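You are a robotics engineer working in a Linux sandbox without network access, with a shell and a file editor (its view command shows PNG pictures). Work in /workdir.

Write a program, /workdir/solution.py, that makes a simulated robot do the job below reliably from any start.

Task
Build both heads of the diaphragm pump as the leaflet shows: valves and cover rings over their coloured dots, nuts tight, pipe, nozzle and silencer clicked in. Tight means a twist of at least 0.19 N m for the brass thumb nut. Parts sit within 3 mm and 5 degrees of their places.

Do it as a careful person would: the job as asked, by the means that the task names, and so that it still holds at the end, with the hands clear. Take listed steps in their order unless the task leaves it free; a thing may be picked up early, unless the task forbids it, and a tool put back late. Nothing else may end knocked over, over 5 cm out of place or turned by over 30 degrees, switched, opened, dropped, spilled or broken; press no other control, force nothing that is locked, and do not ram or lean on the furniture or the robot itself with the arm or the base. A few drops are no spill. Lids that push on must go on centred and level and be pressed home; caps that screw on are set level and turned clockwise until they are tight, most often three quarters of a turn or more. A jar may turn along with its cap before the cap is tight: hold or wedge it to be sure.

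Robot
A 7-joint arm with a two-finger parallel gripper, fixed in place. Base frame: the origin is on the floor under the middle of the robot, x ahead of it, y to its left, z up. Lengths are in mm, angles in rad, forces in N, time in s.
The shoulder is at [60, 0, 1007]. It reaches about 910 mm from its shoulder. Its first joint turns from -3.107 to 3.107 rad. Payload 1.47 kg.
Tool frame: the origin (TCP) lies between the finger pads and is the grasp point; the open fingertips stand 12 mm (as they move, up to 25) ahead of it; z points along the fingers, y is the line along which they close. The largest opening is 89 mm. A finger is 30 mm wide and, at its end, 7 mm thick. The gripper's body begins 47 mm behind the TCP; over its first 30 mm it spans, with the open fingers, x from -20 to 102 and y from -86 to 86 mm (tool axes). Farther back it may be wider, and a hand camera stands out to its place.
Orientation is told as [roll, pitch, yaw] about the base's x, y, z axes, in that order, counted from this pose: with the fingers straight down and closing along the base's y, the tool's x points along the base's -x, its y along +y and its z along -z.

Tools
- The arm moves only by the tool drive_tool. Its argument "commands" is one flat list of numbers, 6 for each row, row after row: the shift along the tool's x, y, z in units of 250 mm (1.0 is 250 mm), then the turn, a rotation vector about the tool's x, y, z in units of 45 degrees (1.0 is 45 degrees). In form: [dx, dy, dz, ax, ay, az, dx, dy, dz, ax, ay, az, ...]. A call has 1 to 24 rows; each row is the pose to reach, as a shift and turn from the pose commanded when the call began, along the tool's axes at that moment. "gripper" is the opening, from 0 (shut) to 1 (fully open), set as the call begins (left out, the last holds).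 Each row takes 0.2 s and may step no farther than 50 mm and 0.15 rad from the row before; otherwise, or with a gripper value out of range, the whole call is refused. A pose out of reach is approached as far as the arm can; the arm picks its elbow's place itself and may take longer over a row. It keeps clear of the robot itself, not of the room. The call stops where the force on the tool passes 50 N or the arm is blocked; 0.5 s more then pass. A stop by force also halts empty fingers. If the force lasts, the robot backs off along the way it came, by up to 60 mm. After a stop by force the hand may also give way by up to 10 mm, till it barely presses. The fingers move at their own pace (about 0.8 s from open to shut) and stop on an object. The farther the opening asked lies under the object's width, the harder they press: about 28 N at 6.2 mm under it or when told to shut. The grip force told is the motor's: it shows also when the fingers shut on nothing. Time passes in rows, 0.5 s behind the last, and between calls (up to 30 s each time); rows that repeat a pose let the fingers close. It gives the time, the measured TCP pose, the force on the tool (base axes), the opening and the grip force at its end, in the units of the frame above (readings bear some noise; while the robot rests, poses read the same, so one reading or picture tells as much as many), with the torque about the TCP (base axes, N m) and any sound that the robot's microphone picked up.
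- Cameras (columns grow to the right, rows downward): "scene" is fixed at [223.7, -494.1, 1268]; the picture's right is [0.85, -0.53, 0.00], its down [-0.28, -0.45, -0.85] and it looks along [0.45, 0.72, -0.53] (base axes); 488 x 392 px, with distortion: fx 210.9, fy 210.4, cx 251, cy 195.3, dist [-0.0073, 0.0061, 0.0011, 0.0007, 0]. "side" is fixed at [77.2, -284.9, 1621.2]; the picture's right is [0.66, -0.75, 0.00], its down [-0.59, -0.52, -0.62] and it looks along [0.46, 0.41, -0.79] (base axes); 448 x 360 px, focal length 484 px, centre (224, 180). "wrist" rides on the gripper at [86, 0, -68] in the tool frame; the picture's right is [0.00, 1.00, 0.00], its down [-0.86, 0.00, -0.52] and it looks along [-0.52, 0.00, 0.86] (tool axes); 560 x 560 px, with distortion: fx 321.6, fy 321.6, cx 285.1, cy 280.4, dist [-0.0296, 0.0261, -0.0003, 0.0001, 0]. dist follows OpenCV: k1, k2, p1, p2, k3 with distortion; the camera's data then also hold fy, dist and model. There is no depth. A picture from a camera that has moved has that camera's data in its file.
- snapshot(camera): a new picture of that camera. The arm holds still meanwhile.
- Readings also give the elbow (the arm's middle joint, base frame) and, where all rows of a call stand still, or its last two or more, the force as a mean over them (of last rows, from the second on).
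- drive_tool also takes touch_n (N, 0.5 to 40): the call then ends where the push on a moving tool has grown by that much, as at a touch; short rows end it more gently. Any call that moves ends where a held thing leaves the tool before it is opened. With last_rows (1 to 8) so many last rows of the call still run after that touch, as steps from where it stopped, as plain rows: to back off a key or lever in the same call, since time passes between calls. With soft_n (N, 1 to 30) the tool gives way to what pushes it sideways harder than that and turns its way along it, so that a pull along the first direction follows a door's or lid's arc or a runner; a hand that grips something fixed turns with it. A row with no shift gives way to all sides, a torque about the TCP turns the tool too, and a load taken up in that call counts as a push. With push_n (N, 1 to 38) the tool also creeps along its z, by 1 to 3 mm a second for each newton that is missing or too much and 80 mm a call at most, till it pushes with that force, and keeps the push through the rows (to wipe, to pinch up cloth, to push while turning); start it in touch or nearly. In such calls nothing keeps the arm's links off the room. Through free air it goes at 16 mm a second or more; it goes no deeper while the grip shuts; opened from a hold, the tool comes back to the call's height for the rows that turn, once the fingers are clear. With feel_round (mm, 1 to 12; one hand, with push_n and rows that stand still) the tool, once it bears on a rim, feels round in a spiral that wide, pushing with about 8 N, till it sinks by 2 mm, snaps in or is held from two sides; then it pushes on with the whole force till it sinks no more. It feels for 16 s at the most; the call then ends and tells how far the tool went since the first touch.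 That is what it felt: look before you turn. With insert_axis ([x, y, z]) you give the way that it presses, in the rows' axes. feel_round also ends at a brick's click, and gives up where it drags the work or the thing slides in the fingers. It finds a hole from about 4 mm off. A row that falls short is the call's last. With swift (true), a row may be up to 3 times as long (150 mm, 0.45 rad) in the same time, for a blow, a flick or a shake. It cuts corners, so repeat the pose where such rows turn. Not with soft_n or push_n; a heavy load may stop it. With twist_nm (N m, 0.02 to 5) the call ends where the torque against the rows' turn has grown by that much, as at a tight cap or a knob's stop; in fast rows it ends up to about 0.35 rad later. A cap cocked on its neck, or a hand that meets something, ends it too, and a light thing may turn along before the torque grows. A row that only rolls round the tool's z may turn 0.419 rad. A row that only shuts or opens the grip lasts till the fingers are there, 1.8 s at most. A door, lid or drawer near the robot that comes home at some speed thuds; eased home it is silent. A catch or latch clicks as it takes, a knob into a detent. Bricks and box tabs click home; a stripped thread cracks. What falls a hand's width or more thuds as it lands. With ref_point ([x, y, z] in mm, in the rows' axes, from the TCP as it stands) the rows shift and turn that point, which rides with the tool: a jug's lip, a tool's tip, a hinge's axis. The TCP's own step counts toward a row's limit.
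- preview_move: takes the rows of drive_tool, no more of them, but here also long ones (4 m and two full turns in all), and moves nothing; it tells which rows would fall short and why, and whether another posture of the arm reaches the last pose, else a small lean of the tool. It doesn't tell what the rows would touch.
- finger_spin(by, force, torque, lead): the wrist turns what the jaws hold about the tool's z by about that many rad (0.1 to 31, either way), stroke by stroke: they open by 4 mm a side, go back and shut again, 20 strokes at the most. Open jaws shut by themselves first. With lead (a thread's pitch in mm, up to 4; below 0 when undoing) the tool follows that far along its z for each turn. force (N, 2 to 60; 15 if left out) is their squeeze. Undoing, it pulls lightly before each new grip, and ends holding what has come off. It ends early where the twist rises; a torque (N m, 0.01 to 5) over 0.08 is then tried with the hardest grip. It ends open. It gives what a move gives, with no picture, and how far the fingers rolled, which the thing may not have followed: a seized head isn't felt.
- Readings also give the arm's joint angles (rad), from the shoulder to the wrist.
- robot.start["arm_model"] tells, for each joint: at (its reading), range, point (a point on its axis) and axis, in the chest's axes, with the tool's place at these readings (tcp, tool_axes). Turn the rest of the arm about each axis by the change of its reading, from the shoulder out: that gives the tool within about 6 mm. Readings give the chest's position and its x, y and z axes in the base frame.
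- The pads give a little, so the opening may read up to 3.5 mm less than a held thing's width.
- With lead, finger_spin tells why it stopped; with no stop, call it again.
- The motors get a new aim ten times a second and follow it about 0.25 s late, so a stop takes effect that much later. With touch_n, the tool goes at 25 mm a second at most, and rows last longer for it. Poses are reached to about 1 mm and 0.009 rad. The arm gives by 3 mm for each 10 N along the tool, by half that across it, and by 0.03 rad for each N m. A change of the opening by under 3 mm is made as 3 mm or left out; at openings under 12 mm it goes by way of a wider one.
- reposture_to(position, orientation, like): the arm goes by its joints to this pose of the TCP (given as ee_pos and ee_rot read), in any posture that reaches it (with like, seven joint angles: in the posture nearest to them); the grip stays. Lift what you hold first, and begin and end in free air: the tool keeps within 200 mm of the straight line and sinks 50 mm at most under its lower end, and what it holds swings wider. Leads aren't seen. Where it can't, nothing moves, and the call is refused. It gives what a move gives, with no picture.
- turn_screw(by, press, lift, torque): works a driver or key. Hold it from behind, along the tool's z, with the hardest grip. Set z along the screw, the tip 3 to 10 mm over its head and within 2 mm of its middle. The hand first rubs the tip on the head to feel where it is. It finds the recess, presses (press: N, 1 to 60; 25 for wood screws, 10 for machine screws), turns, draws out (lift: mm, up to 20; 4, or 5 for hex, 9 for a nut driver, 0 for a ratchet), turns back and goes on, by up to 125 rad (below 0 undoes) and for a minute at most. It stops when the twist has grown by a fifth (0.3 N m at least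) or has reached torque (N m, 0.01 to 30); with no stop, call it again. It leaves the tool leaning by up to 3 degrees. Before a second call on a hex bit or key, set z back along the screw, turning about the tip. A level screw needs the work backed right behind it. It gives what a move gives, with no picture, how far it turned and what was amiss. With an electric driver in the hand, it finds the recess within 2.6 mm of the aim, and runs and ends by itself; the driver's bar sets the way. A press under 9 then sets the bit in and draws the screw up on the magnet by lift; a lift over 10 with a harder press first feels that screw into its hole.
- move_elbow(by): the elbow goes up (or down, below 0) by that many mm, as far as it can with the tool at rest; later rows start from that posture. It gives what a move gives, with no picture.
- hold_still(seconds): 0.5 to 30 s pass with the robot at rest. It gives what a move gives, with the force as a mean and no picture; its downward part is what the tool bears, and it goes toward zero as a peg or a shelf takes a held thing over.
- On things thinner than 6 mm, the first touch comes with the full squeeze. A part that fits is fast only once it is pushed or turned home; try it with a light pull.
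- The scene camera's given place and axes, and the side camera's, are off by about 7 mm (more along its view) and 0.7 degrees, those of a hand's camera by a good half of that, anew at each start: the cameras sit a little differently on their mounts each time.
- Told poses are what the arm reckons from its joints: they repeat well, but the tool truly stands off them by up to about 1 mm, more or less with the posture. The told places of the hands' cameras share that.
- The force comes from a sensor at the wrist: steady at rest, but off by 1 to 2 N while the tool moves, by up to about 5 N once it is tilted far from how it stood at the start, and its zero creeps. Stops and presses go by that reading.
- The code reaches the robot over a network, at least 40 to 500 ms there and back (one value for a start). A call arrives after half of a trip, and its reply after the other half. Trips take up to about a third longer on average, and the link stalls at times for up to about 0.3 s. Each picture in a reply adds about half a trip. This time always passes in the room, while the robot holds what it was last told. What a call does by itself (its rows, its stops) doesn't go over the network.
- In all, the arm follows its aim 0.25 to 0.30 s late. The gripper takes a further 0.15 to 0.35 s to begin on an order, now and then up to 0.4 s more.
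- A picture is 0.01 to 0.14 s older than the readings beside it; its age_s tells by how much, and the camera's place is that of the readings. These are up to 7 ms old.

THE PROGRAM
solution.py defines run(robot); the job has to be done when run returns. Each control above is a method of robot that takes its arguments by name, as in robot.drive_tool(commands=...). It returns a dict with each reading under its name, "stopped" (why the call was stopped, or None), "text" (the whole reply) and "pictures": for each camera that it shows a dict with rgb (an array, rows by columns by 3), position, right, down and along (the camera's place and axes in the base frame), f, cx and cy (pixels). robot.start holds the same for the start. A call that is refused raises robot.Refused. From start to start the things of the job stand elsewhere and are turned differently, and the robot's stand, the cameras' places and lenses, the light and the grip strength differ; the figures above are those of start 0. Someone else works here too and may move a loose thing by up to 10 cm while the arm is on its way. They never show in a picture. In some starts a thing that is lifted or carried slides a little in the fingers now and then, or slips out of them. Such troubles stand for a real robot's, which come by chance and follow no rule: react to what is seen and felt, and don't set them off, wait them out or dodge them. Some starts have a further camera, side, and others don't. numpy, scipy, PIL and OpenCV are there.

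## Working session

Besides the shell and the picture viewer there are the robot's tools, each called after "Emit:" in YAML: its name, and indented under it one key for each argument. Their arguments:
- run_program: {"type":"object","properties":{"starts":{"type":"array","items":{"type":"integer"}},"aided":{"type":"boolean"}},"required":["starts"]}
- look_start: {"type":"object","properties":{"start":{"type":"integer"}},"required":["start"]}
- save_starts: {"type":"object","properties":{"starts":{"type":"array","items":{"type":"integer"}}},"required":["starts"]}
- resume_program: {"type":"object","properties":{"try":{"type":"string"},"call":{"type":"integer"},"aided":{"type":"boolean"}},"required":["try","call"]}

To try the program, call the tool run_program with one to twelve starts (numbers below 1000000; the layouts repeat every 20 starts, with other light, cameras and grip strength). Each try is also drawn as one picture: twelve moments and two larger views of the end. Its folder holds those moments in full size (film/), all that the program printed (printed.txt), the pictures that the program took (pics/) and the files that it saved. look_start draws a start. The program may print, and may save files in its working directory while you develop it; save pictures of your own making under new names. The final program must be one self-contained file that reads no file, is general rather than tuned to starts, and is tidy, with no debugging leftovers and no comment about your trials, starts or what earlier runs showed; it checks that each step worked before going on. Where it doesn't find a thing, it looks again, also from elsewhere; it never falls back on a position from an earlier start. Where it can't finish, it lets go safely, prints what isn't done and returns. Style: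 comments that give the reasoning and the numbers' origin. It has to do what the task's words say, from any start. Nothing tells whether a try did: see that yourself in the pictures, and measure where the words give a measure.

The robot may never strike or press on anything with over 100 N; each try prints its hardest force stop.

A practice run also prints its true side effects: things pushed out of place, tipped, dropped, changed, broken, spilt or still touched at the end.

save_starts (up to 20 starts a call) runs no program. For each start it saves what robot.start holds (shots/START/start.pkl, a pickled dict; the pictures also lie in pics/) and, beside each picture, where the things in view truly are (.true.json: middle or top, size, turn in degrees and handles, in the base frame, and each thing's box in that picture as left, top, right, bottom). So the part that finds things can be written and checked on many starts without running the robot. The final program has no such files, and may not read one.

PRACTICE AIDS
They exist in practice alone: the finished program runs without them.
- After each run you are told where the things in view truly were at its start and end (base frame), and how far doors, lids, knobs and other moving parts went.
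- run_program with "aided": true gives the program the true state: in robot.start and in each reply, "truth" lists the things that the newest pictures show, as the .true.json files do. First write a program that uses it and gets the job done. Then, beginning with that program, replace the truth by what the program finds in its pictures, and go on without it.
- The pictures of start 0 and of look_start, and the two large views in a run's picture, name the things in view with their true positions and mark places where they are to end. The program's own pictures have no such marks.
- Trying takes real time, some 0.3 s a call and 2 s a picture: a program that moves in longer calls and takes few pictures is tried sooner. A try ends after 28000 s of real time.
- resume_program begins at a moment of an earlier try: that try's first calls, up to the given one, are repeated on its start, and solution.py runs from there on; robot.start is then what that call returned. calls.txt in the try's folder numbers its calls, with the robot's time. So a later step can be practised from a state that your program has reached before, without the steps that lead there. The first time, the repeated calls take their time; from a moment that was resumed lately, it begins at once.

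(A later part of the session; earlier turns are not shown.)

View /workdir/tmp/a.png

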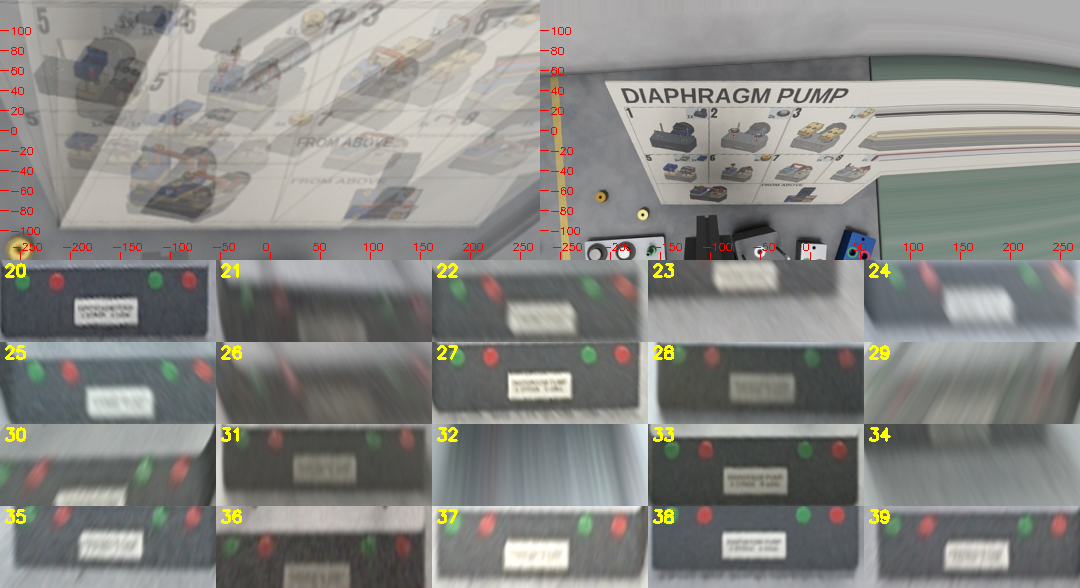

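```bash
cd /workdir && ls -la . src dev && cat src/10_geometry.py src/20_kit.py
```

```text
.:
total 64
drwxr-xr-x  9 agent agent  4096 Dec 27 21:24 .
drwxr-xr-x 22 root  root   4096 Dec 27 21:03 ..
drwxr-xr-x  2 agent agent  4096 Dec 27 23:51 dev
drwxr-xr-x  2 agent agent  4096 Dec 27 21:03 pics
drwxr-xr-x 33 agent agent  4096 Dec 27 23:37 runs
drwxr-xr-x 22 agent agent  4096 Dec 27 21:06 shots
-rw-r--r--  1 agent agent 27516 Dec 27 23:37 solution.py
drwxr-xr-x  2 agent agent  4096 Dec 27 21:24 src
drwxr-xr-x  3 agent agent  4096 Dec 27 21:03 start0
drwxr-xr-x  2 agent agent  4096 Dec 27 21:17 tmp

dev:
total 88
drwxr-xr-x 2 agent agent 4096 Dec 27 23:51 .
drwxr-xr-x 9 agent agent 4096 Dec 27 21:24 ..
-rw-r--r-- 1 agent agent 2403 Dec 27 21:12 base.py
-rwxr-xr-x 1 agent agent  274 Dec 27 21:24 build.sh
-rw-r--r-- 1 agent agent 1783 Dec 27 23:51 col.py
-rw-r--r-- 1 agent agent 1584 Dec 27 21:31 devhead.py
-rw-r--r-- 1 agent agent 5666 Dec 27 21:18 dims.py
-rw-r--r-- 1 agent agent 1001 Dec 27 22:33 map1.py
-rw-r--r-- 1 agent agent  620 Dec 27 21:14 mos.py
-rw-r--r-- 1 agent agent 1564 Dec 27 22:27 off.py
-rw-r--r-- 1 agent agent  582 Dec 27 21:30 ov.py
-rw-r--r-- 1 agent agent 3974 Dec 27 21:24 t1.py
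-rw-r--r-- 1 agent agent 4833 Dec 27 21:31 t2.py
-rw-r--r-- 1 agent agent  582 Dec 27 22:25 t3.py
-rw-r--r-- 1 agent agent 1887 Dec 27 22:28 t4.py
-rw-r--r-- 1 agent agent 4490 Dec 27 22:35 t5.py
-rw-r--r-- 1 agent agent 3524 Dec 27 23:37 t6.py
-rw-r--r-- 1 agent agent  698 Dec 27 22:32 truth.py
-rw-r--r-- 1 agent agent 3873 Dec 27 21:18 vis.py

src:
total 40
drwxr-xr-x 2 agent agent 4096 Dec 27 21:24 .
drwxr-xr-x 9 agent agent 4096 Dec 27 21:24 ..
-rw-r--r-- 1 agent agent 5521 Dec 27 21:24 10_geometry.py
-rw-r--r-- 1 agent agent 2642 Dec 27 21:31 20_kit.py
-rw-r--r-- 1 agent agent 8551 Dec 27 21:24 30_vision.py
-rw-r--r-- 1 agent agent 5694 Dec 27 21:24 40_arm.py
import cv2
import numpy as np
from scipy.spatial.transform import Rotation

PI = np.pi


# ---------------------------------------------------------------------------
# Poses (4 x 4 matrices; mm and rad)
# ---------------------------------------------------------------------------

def pose_of(position, rotation):
    pose = np.eye(4)
    pose[:3, :3], pose[:3, 3] = rotation, position
    return pose


def frame(x=0.0, y=0.0, z=0.0, yaw=0.0):
    """An upright frame."""
    return pose_of((x, y, z), Rotation.from_euler("z", yaw).as_matrix())


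def twist(step):
    """A shift and a rotation vector, six numbers, as a pose."""
    return pose_of(step[:3], Rotation.from_rotvec(step[3:]).as_matrix())


def inverse(pose):
    return pose_of(-pose[:3, :3].T @ pose[:3, 3], pose[:3, :3].T)


def apply(pose, points):
    return np.asarray(points, float) @ pose[:3, :3].T + pose[:3, 3]


def raised(pose, height):
    return frame(z=height) @ pose


def yaw_of(pose):
    return np.arctan2(pose[1, 0], pose[0, 0])


def lean_of(pose):
    """The angle between a frame's z and the vertical."""
    return np.arccos(np.clip(pose[2, 2], -1, 1))


def apart(a, b):
    """The level distance between two poses."""
    return np.linalg.norm(a[:2, 3] - b[:2, 3])


def wrap(angle):
    return (angle + PI) % (2 * PI) - PI


def unit(vectors):
    return vectors / np.maximum(np.linalg.norm(vectors, axis=-1, keepdims=True), 1e-9)


# ---------------------------------------------------------------------------
# Shapes: edges to match with a picture, and solids that hide or obstruct
# ---------------------------------------------------------------------------
# An edge is (points, tangents, radius). With a radius it is one side of a
# tube's outline, which moves round the tube with the viewpoint.

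def ring(x, y, z, radius, start=0.0, end=2 * PI):
    count = max(6, int((8 + 1.6 * radius) * (end - start) / PI))
    angle = start + (np.arange(count) + 0.5) * (end - start) / count
    c, s = np.cos(angle), np.sin(angle)
    return [(np.c_[x + radius * c, y + radius * s, np.full(count, z)],
             np.c_[-s, c, 0 * c], np.zeros(count))]


def line(a, b, radius=0.0, spacing=2.5):
    a, b = np.array(a, float), np.array(b, float)
    count = max(3, int(np.linalg.norm(b - a) / spacing))
    share = (np.arange(count)[:, None] + 0.5) / count
    return [(a + (b - a) * share, np.tile(unit(b - a), (count, 1)), np.full(count, radius))]


def tube(a, b, radius, spacing=1.5):
    return line(a, b, radius, spacing) + line(b, a, radius, spacing)


def rectangle(half_x, half_y, z, corner):
    """The four straight sides of a rectangle with rounded corners."""
    x, y = half_x - corner, half_y - corner
    return [edge for s in (-1, 1)
            for edge in line((-x, s * half_y, z), (x, s * half_y, z))
            + line((s * half_x, -y, z), (s * half_x, y, z))]


def box(low, high):
    return [(False, np.array(low, float), np.array(high, float))]


def post(x, y, bottom, top, radius):
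    return [(True, np.array([x - radius, y - radius, bottom], float),
             np.array([x + radius, y + radius, top], float))]


class Shape:
    def __init__(self, edges, solids):
        self.points, self.tangents, self.radii = (
            np.concatenate([edge[i] for edge in edges or ring(0, 0, 0, 0)]) for i in range(3))
        self.solids = solids

    def outline(self, eye):
        """The edge points as seen from eye (in the shape's own frame)."""
        toward = eye - self.points
        toward -= self.tangents * np.sum(toward * self.tangents, axis=1, keepdims=True)
        sine = self.radii[:, None] / np.linalg.norm(toward, axis=1, keepdims=True)
        toward = unit(toward)
        across = np.cross(self.tangents, toward) * np.sqrt(np.maximum(1 - sine ** 2, 0))
        return self.points + self.radii[:, None] * (toward * sine + across)

    def hides(self, points, eye, grow):
        """Whether the sight lines from points to eye cross a solid, grown by some mm."""
        ray = eye - points
        ray = np.where(np.abs(ray) < 1e-9, 1e-9, ray)
        hidden = np.zeros(len(points), bool)
        for is_round, low, high in self.solids:
            first, second = (low - grow - points) / ray, (high + grow - points) / ray
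            enter = np.minimum(first, second).max(axis=1)
            leave = np.maximum(first, second).min(axis=1)
            if is_round:
                offset = points[:, :2] - (low + high)[:2] / 2
                radius = (high[0] - low[0]) / 2 + grow
                a, b = np.sum(ray[:, :2] ** 2, axis=1), np.sum(offset * ray[:, :2], axis=1)
                root = np.sqrt(np.maximum(b * b - a * (np.sum(offset ** 2, axis=1) - radius ** 2), 0))
                enter, leave = np.maximum(enter, (-b - root) / a), np.minimum(leave, (root - b) / a)
            hidden |= np.minimum(leave, 1) > np.maximum(enter, 0)
        return hidden

    def distance(self, points):
        """How far each point (in the shape's own frame) is from the solids; below 0 inside."""
        nearest = np.full(len(points), np.inf)
        for is_round, low, high in self.solids:
            offset, half = np.abs(points - (low + high) / 2), (high - low) / 2
            out = offset - half
            if is_round:
                out = np.c_[np.hypot(offset[:, 0], offset[:, 1]) - half[0], out[:, 2]]
            nearest = np.minimum(nearest, np.linalg.norm(np.maximum(out, 0), axis=1)
                                 + np.minimum(out.max(axis=1), 0))
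        return nearest


# ---------------------------------------------------------------------------
# The kit. Sizes were measured by fitting these shapes to close pictures.
# ---------------------------------------------------------------------------

BENCH_Z = 720.0                 # first guess; the calibration measures it
DECK = 66.2                     # the crankcase's top face over the bench
STUD_TOP = 128.0
HEAD_X, STUD_Y, PORT_X = 55.0, 35.5, 14.0
BLOCK_H, COVER_H = 24.0, 28.0
TRAY_H = 17.0
SIDES = (-1, 1)

# The crankcase's frame: origin on the bench under the middle of the deck,
# x to the right as one faces the name plate, y toward the motor.
CASE = Shape(
    rectangle(88, 46, DECK, 9)
    + [edge for s in SIDES for radius in (5, 11) for edge in ring(s * HEAD_X, 0, DECK, radius)]
    + [edge for s in SIDES for t in SIDES
       for edge in tube((s * HEAD_X, t * STUD_Y, DECK + 4), (s * HEAD_X, t * STUD_Y, STUD_TOP - 2), 2.8, 3)],
    box((-88, -46, 0), (88, 46, DECK)) + box((-37, 46, 0), (37, 146, 78))
    + box((-22, 66, 70), (22, 116, 97))
    + [solid for s in SIDES for t in SIDES for solid in post(s * HEAD_X, t * STUD_Y, DECK, STUD_TOP, 2.8)])

TRAY = Shape(rectangle(90, 56, TRAY_H, 6), box((-90, -56, 0), (90, 56, TRAY_H)))


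def head_plate(height, port_radii):
    return Shape(
        rectangle(28, 44, height, 4)
        + [edge for s in SIDES for edge in ring(0, s * STUD_Y, height, 3.5)]
        + [edge for s in SIDES for radius in port_radii for edge in ring(s * PORT_X, 0, height, radius)],
        box((-28, -44, 0), (28, 44, height)))


# Each part's origin is the middle of the face that it rests on when fitted;
# stems and spigots reach below it.
BLOCK = head_plate(BLOCK_H, [7.3])
COVER = head_plate(COVER_H, [7.4, 12])       # the red ring is on +x
VALVE = Shape(ring(0, 0, 19.3, 7) + ring(0, 0, 1, 7) + tube((0, 0, 2), (0, 0, 18), 7),
              post(0, 0, 1, 19.3, 7))
NUT = Shape(ring(0, 0, 14.9, 12) + ring(0, 0, 14.9, 3.3), post(0, 0, 0, 14.9, 12))
DIAPHRAGM = Shape(ring(0, 0, 2, 23.1) + ring(0, 0, 10.5, 13.1),
                  post(0, 0, 0, 2, 23) + post(0, 0, 2, 10.5, 13))
PIPE = Shape(
    tube((-26, 0, 33), (26, 0, 33), 5.9)
    + [edge for s in SIDES for edge in ring(s * 41, 0, 5, 10) + tube((s * 41, 0, 8), (s * 41, 0, 19), 5.9)],
    box((-44, -4.2, 28.8), (44, 4.2, 37.2))
    + [solid for s in SIDES for solid in post(s * 41, 0, 0, 5, 10) + post(s * 41, 0, 5, 33, 5.9)])
NOZZLE = Shape(ring(0, 0, 8.3, 10) + ring(0, 0, 33.5, 3.1), post(0, 0, 0, 8.3, 10) + post(0, 0, 8, 33.5, 5.5))
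SILENCER = Shape(ring(0, 0, 42.5, 10.6) + tube((0, 0, 12), (0, 0, 39), 10.8), post(0, 0, 0, 42.5, 10.8))
```

```bash
cd /workdir && cat src/30_vision.py src/40_arm.py dev/build.sh dev/devhead.py
```

```text
# ---------------------------------------------------------------------------
# Fitting shapes to pictures
# ---------------------------------------------------------------------------

# The wrist camera's told place and axes in the tool frame, from comparing
# told camera poses with told tool poses.
MOUNT = pose_of((86.55, 0.0, -67.5), np.array(
    [[0, 1, 0], [-0.85568, 0, -0.5175], [-0.5175, 0, 0.85568]]).T)


class View:
    """A wrist picture, with the tool's pose and the hand's opening at that moment."""

    def __init__(self, picture, gap, correction):
        self.rgb = picture["rgb"].astype(np.float32)
        # The square root evens out edges in shadow and edges in light.
        self.tones = 20 * np.sqrt(self.rgb + 8)
        axes = np.column_stack([picture["right"], picture["down"], picture["along"]])
        self.told = pose_of(picture["position"], Rotation.from_matrix(axes).as_matrix())
        self.tool = self.told @ inverse(MOUNT)
        self.camera = self.told @ correction
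        self.gap = gap
        self.focal = np.array([picture["f"], picture.get("fy", picture["f"])])
        self.centre = np.array([picture["cx"], picture["cy"]]) - 0.5
        self.lens = np.array(picture.get("dist", np.zeros(5)), float)

    @property
    def eye(self):
        return self.camera[:3, 3]

    def project(self, points):
        local = (points - self.eye) @ self.camera[:3, :3]
        depth = np.maximum(local[..., 2], 1e-3)
        x, y = np.clip(local[..., 0] / depth, -2, 2), np.clip(local[..., 1] / depth, -2, 2)
        k1, k2, p1, p2, k3 = self.lens
        r2 = x * x + y * y
        radial = 1 + r2 * (k1 + r2 * (k2 + r2 * k3))
        return self.centre + self.focal * np.stack(
            [x * radial + 2 * p1 * x * y + p2 * (r2 + 2 * x * x),
             y * radial + 2 * p2 * x * y + p1 * (r2 + 2 * y * y)], axis=-1)

    def on_plane(self, pixels, z):
        """Where the rays through these pixels meet the level plane at z."""
        normal = (np.array(pixels, float).reshape(-1, 1, 2) - self.centre) / self.focal
        flat = cv2.undistortPoints(normal, np.eye(3), self.lens).reshape(-1, 2)
        rays = np.c_[flat, np.ones(len(flat))] @ self.camera[:3, :3].T
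        return self.eye + rays * ((z - self.eye[2]) / np.minimum(rays[:, 2], -1e-3))[:, None]

    def shows(self, points, others=()):
        """Whether points are in the frame and hidden neither by the hand nor by others."""
        pixels = self.project(points)
        seen = np.all((pixels > 5) & (pixels < np.array(self.rgb.shape[1::-1]) - 6), axis=1)
        for shape, pose in [(hand_shape(self.gap), self.tool), *others]:
            back = inverse(pose)
            seen &= ~shape.hides(apply(back, points), apply(back, self.eye), 0.8)
        return seen

    def edges_of(self, shape, pose, others=()):
        """The shape's visible edge points, their pixels and the edges' normals in the picture."""
        eye = apply(inverse(pose), self.eye)
        local = shape.outline(eye)
        points = apply(pose, local)
        seen = ~shape.hides(local, eye, -0.4) & self.shows(points, others)
        points, tangents = points[seen], shape.tangents[seen] @ pose[:3, :3].T
        pixels = self.project(points)
        along = unit(self.project(points + 0.2 * tangents) - pixels)
        return points, pixels, along[:, ::-1] * [1, -1]

    def find_edges(self, pixels, normals, reach):
        """Along each normal: the offset (px) and the strength of the likeliest edge."""
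        steps = np.arange(-reach - 1.5, reach + 1.51, 0.5)
        spots = pixels[:, None] + steps[:, None] * normals[:, None]
        along = (normals[:, ::-1] * [1, -1])[:, None]
        profile = sum(sample(self.tones, spots + side * along) for side in (-1, 0, 1)) / 3
        slope = np.sqrt(np.mean((profile[:, 2:] - profile[:, :-2]) ** 2, axis=2))
        middle, steps = slope[:, 1:-1], steps[2:-2]
        is_peak = (middle >= slope[:, :-2]) & (middle > slope[:, 2:])
        merit = is_peak * np.sqrt(middle) * np.exp(-0.5 * (steps / (0.8 * reach)) ** 2)
        rows, best = np.arange(len(pixels)), merit.argmax(axis=1)
        before, peak, after = (slope[rows, best + i] for i in range(3))
        fine = 0.25 * (before - after) / np.minimum(before - 2 * peak + after, -1e-6)
        return steps[best] + np.clip(fine, -0.5, 0.5), np.where(merit[rows, best] > 0, peak, 0)

    def matches(self, shape, pose, others, reach):
        """Points, their misses (px), their weights and the misses' slope by position."""
        points, pixels, normals = self.edges_of(shape, pose, others)
        if len(points) == 0:
            return points, np.zeros(0), np.zeros(0), points
        miss, strength = self.find_edges(pixels, normals, reach)
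        slope = np.column_stack([np.sum((self.project(points + 0.01 * axis) - pixels) * normals, axis=1)
                                 for axis in np.eye(3)]) / 0.01
        # The cameras' grain makes slopes of up to about 3.
        return points, miss, np.clip((strength - 3) / 5, 0, 1), slope


def sample(image, pixels, method=cv2.INTER_CUBIC):
    pixels = pixels.astype(np.float32)
    return cv2.remap(image, pixels[..., 0], pixels[..., 1], method, borderMode=cv2.BORDER_REPLICATE)


def motion_slope(points, slope, pivot):
    """The misses' slope by a shift and turn along the axes of the frame pivot."""
    axes = pivot[:3, :3]
    return np.c_[slope @ axes, np.cross(points - pivot[:3, 3], slope) @ axes]


def solve_robustly(slopes, misses, weights, scale, stiffness, pull):
    """The step that best explains the misses; those beyond scale (px) fade out (Cauchy)."""
    step = np.zeros(slopes.shape[1])
    for round_ in range(6):
        fade = weights / (1 + ((misses - slopes @ step) / (scale * (3 if round_ == 0 else 1))) ** 2)
        normal = slopes.T @ (slopes * fade[:, None]) + np.diag(stiffness)
        step = np.linalg.solve(normal, slopes.T @ (fade * misses) - stiffness * pull)
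    return step, normal


class Fit:
    """A shape's pose, refined from a guess on the edges in one picture.

    spread is how far the guess may be off (three shifts, three turns) along
    the axes of pivot, a frame given in the shape's own. share is the part of
    the visible edge that lies on an edge of the picture in the end.
    """

    def __init__(self, view, shape, guess, spread, others=(), pivot=np.eye(4), reaches=(5, 3, 2, 1.5)):
        stiffness = 1 / np.maximum(spread, 1e-5) ** 2
        self.pose, self.step = guess, np.zeros(6)
        for reach in reaches:
            points, miss, weight, slope = view.matches(shape, self.pose, others, reach)
            step, normal = solve_robustly(motion_slope(points, slope, self.pose @ pivot), miss, weight,
                                          max(0.5, reach / 3), stiffness, self.step)
            self.step += step
            self.pose = guess @ pivot @ twist(self.step) @ inverse(pivot)
        _, miss, weight, _ = view.matches(shape, self.pose, others, 2)
        self.count = len(miss)
        self.share = np.sum(weight * (np.abs(miss) < 0.9)) / max(self.count, 12)
        self.doubt = np.sqrt(np.diag(np.linalg.inv(normal)))


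def calibrate(views, pose, correction):
    """The camera's correction and the crankcase's pose that suit all the views at once."""
    # Expected errors: the mount 4 mm and 0.4 degrees; the crankcase stands
    # level; each told pose is good to 0.15 mm.
    spread = np.r_[4, 4, 4, 0.008, 0.008, 0.008, 20, 20, 20, 0.002, 0.002, 0.2, np.full(3 * len(views), 0.15)]
    total = np.zeros(len(spread))
    for reach in (7, 5, 4, 3, 2, 2, 1.5):
        slopes, misses, weights = [], [], []
        for i, view in enumerate(views):
            view.camera = frame(*total[12 + 3 * i:15 + 3 * i]) @ view.told @ correction @ twist(total[:6])
            points, miss, weight, slope = view.matches(CASE, pose @ twist(total[6:12]), (), reach)
            block = np.zeros((len(miss), len(spread)))
            block[:, :6] = -motion_slope(points, slope, view.camera)
            block[:, 6:12] = motion_slope(points, slope, pose @ twist(total[6:12]))
            block[:, 12 + 3 * i:15 + 3 * i] = -slope
            slopes.append(block), misses.append(miss), weights.append(weight)
        miss, weight = np.concatenate(misses), np.concatenate(weights)
        total += solve_robustly(np.vstack(slopes), miss, weight, max(0.5, reach / 3), spread ** -2, total)[0]
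    share = np.mean(weight * (np.abs(miss) < 0.9))
    return correction @ twist(total[:6]), pose @ twist(total[6:12]), share


# ---------------------------------------------------------------------------
# The arm
# ---------------------------------------------------------------------------

FULL_GAP = 89.0
FINGERS_DOWN = np.diag([-1.0, 1.0, -1.0])
SHOULDER = np.array([60.0, 0.0, 1007.0])


class Trouble(Exception):
    """A step did not go as it should."""


def tip_reach(gap):
    """How far the fingertips stand ahead of the TCP.

    The fingers swing on 55 mm links: 12 mm when open, 25 mm at the most.
    """
    return np.sqrt(55 ** 2 - (gap / 2 - 9) ** 2) - 30


def hand_shape(gap):
    """The hand in the tool frame, after the data sheet and the wrist camera's view of the fingers."""
    tip, pad = tip_reach(gap), gap / 2
    solids = box((-20, -pad - 45, -77), (20, pad + 45, -47)) + box((20, -22, -110), (104, 22, -47))[:0]
    for above, below, thick, wide in ((19, 0, 7, 15), (42, 19, 14, 16), (54, 42, 24, 20), (72, 54, 45, 20)):
        solids += box((-wide, pad, tip - above), (wide, pad + thick, tip - below))
        solids += box((-wide, -pad - thick, tip - above), (wide, -pad, tip - below))
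    return Shape([], solids)


def tool_pose(position, yaw, pitch=0.0):
    """The fingers point down; the camera looks toward yaw, and straight down at a pitch of 0.54."""
    return pose_of(position, Rotation.from_euler("ZY", [yaw, pitch]).as_matrix() @ FINGERS_DOWN)


def tool_angles(pose):
    """Yaw, pitch and roll."""
    return Rotation.from_matrix(pose[:3, :3] @ FINGERS_DOWN).as_euler("ZYX")


def bearing(position):
    return np.arctan2(position[1] - SHOULDER[1], position[0] - SHOULDER[0])


def wrist_angle(pose):
    """The last joint's angle for this pose with the elbow up; its stops are at 3.05."""
    return wrap(bearing(pose[:3, 3]) + PI - tool_angles(pose)[0])


class Arm:
    """Moves by absolute poses. Rows count from the measured pose, so errors don't add up."""

    def __init__(self, robot):
        self.robot = robot
        self.correction = np.eye(4)
        # The tool's reading stands a steady millimetre or so off the pose that
        # the pictures tell; every picture adds to the mean of that offset.
        self.offsets = []
        self.note(robot.start)

    def note(self, reply):
        self.reply = reply
        self.gap = reply["finger_gap"]
        self.force = np.array(reply["contact_force"], float)
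        offset = np.mean(self.offsets[-12:], axis=0) if self.offsets else np.zeros(6)
        turn = Rotation.from_rotvec(offset[3:]) * Rotation.from_euler("xyz", reply["ee_rot"])
        self.pose = pose_of(np.array(reply["ee_pos"]) + offset[:3], turn.as_matrix() @ FINGERS_DOWN)
        return reply

    @property
    def position(self):
        return self.pose[:3, 3]

    def look(self):
        picture = self.robot.snapshot(camera="wrist")["pictures"]["wrist"]
        view = View(picture, self.gap, self.correction)
        read = Rotation.from_euler("xyz", self.reply["ee_rot"]).as_matrix() @ FINGERS_DOWN
        self.offsets.append(np.r_[view.tool[:3, 3] - self.reply["ee_pos"],
                                  Rotation.from_matrix(view.tool[:3, :3] @ read.T).as_rotvec()])
        self.pose = view.tool
        return view

    def drive(self, poses, **options):
        """One call through these poses. Returns why it stopped early, or None."""
        back = inverse(self.pose)
        rows = [np.r_[step[:3, 3] / 250, Rotation.from_matrix(step[:3, :3]).as_rotvec() / (PI / 4)]
                for step in (back @ pose for pose in poses)]
        reply = self.note(self.robot.drive_tool(commands=np.ravel(rows).tolist(), **options))
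        log("   drive", len(rows), options, self.position, self.force, self.gap, extra(reply))  #DEV
        if "out of reach" in reply["text"]:
            raise Trouble("a pose was out of reach")
        return reply["stopped"]

    def path_to(self, goal, step):
        """Poses on a straight line to goal; the hand turns the way that the last joint allows."""
        start, end = tool_angles(self.pose), tool_angles(goal)
        turn = wrap(end[0] - start[0])
        wrist = self.reply["joint angles"][6] + wrap(bearing(goal[:3, 3]) - bearing(self.position)) - turn
        if abs(wrist) > PI and abs(turn) > 0.2:
            turn += 2 * PI * np.sign(wrist)
        change = np.r_[turn, (end - start)[1:]]
        shift = goal[:3, 3] - self.position
        count = int(np.ceil(max(np.linalg.norm(shift) / step, np.linalg.norm(change) / 0.13, 1)))
        return [pose_of(self.position + shift * share,
                        Rotation.from_euler("ZYX", start + change * share).as_matrix() @ FINGERS_DOWN)
                for share in np.arange(1, count + 1) / count]

    def move(self, goal, step=40.0, **options):
        """Goes to goal, step mm a row. Returns why it stopped early, or None."""
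        while True:
            path = self.path_to(goal, step)
            # The last pose is repeated, so that the lagging arm has arrived when it is read.
            stopped = self.drive(path + path[-1:] if len(path) < 24 else path[:22], **options)
            if stopped or len(path) < 24:
                return stopped

    def set_gap(self, gap):
        self.drive([self.pose], gripper=float(np.clip(gap / FULL_GAP, 0, 1)))

    def take_posture(self, pose):
        """Goes to pose with the elbow up, where the last joint turns freely either way."""
        like = [bearing(pose[:3, 3]), -0.3, 0.0, 2.1, 0.0, 1.3, wrist_angle(pose)]
        self.note(self.robot.reposture_to(position=pose[:3, 3].tolist(),
                                          orientation=tool_angles(pose)[::-1].tolist(),
                                          like=[float(angle) for angle in like]))
#!/bin/bash
# usage: build.sh [extra.py]   (dev build)   |  build.sh final
cd /workdir
if [ "$1" = final ]; then cat src/*.py | grep -v '#DEV$' > solution.py
else cat dev/devhead.py src/*.py $1 > solution.py; fi
python3 -c "import ast;ast.parse(open('solution.py').read())"
import pickle as _pk, numpy as _np, cv2 as _cv2, time as _time
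_np.set_printoptions(precision=2,suppress=True,linewidth=250)
_LOG=open('log.txt','w'); _REC=[]; _N=[0]; _PICS=[0]
def log(*a):
    print(f'[{len(_REC)}]',*[round(float(x),3) if isinstance(x,(float,_np.floating)) else x for x in a],file=_LOG,flush=True)
def extra(reply):
    std=('clock','ee_pos','ee_rot','contact_force','ft_torque','finger_gap','grasp_force','joint angles','elbow','chest','joints allow','truth','stops so far','mean force')
    return ' | '.join(l.replace('the force on the tool changed by as much as was asked','TOUCH').split('; the commanded')[0] for l in reply['text'].split('\n') if not l.startswith(std))
class Recorder:
    def __init__(s,robot):
        s._r=robot; s.start=robot.start; s.Refused=robot.Refused; s._f=open('rec.pkl','wb'); s._save('start',{},robot.start)
    def _save(s,n,kw,o):
        q=dict(o); q['pictures']={c:{**p,'rgb':_cv2.imencode('.png',p['rgb'])[1]} for c,p in o['pictures'].items() if c=='wrist'}
        _pk.dump((n,kw,q),s._f); s._f.flush()
    def __getattr__(s,n):
        def f(**kw):
            o=getattr(s._r,n)(**kw); _REC.append(n); s._save(n,kw,o); return o
        return f
def overlay(view,items,name,size=280):
    im=_cv2.resize(view.rgb.astype('uint8')[:,:,::-1],None,fx=2,fy=2,interpolation=_cv2.INTER_CUBIC)
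    for shape,pose,others in items:
        for u in view.edges_of(shape,pose,others)[1]: _cv2.circle(im,tuple(int(a) for a in (u+.5)*2),1,(255,0,255),-1)
    _cv2.imwrite(f'o{len(_REC):04d}_{name}.jpg',im,[_cv2.IMWRITE_JPEG_QUALITY,88])
```

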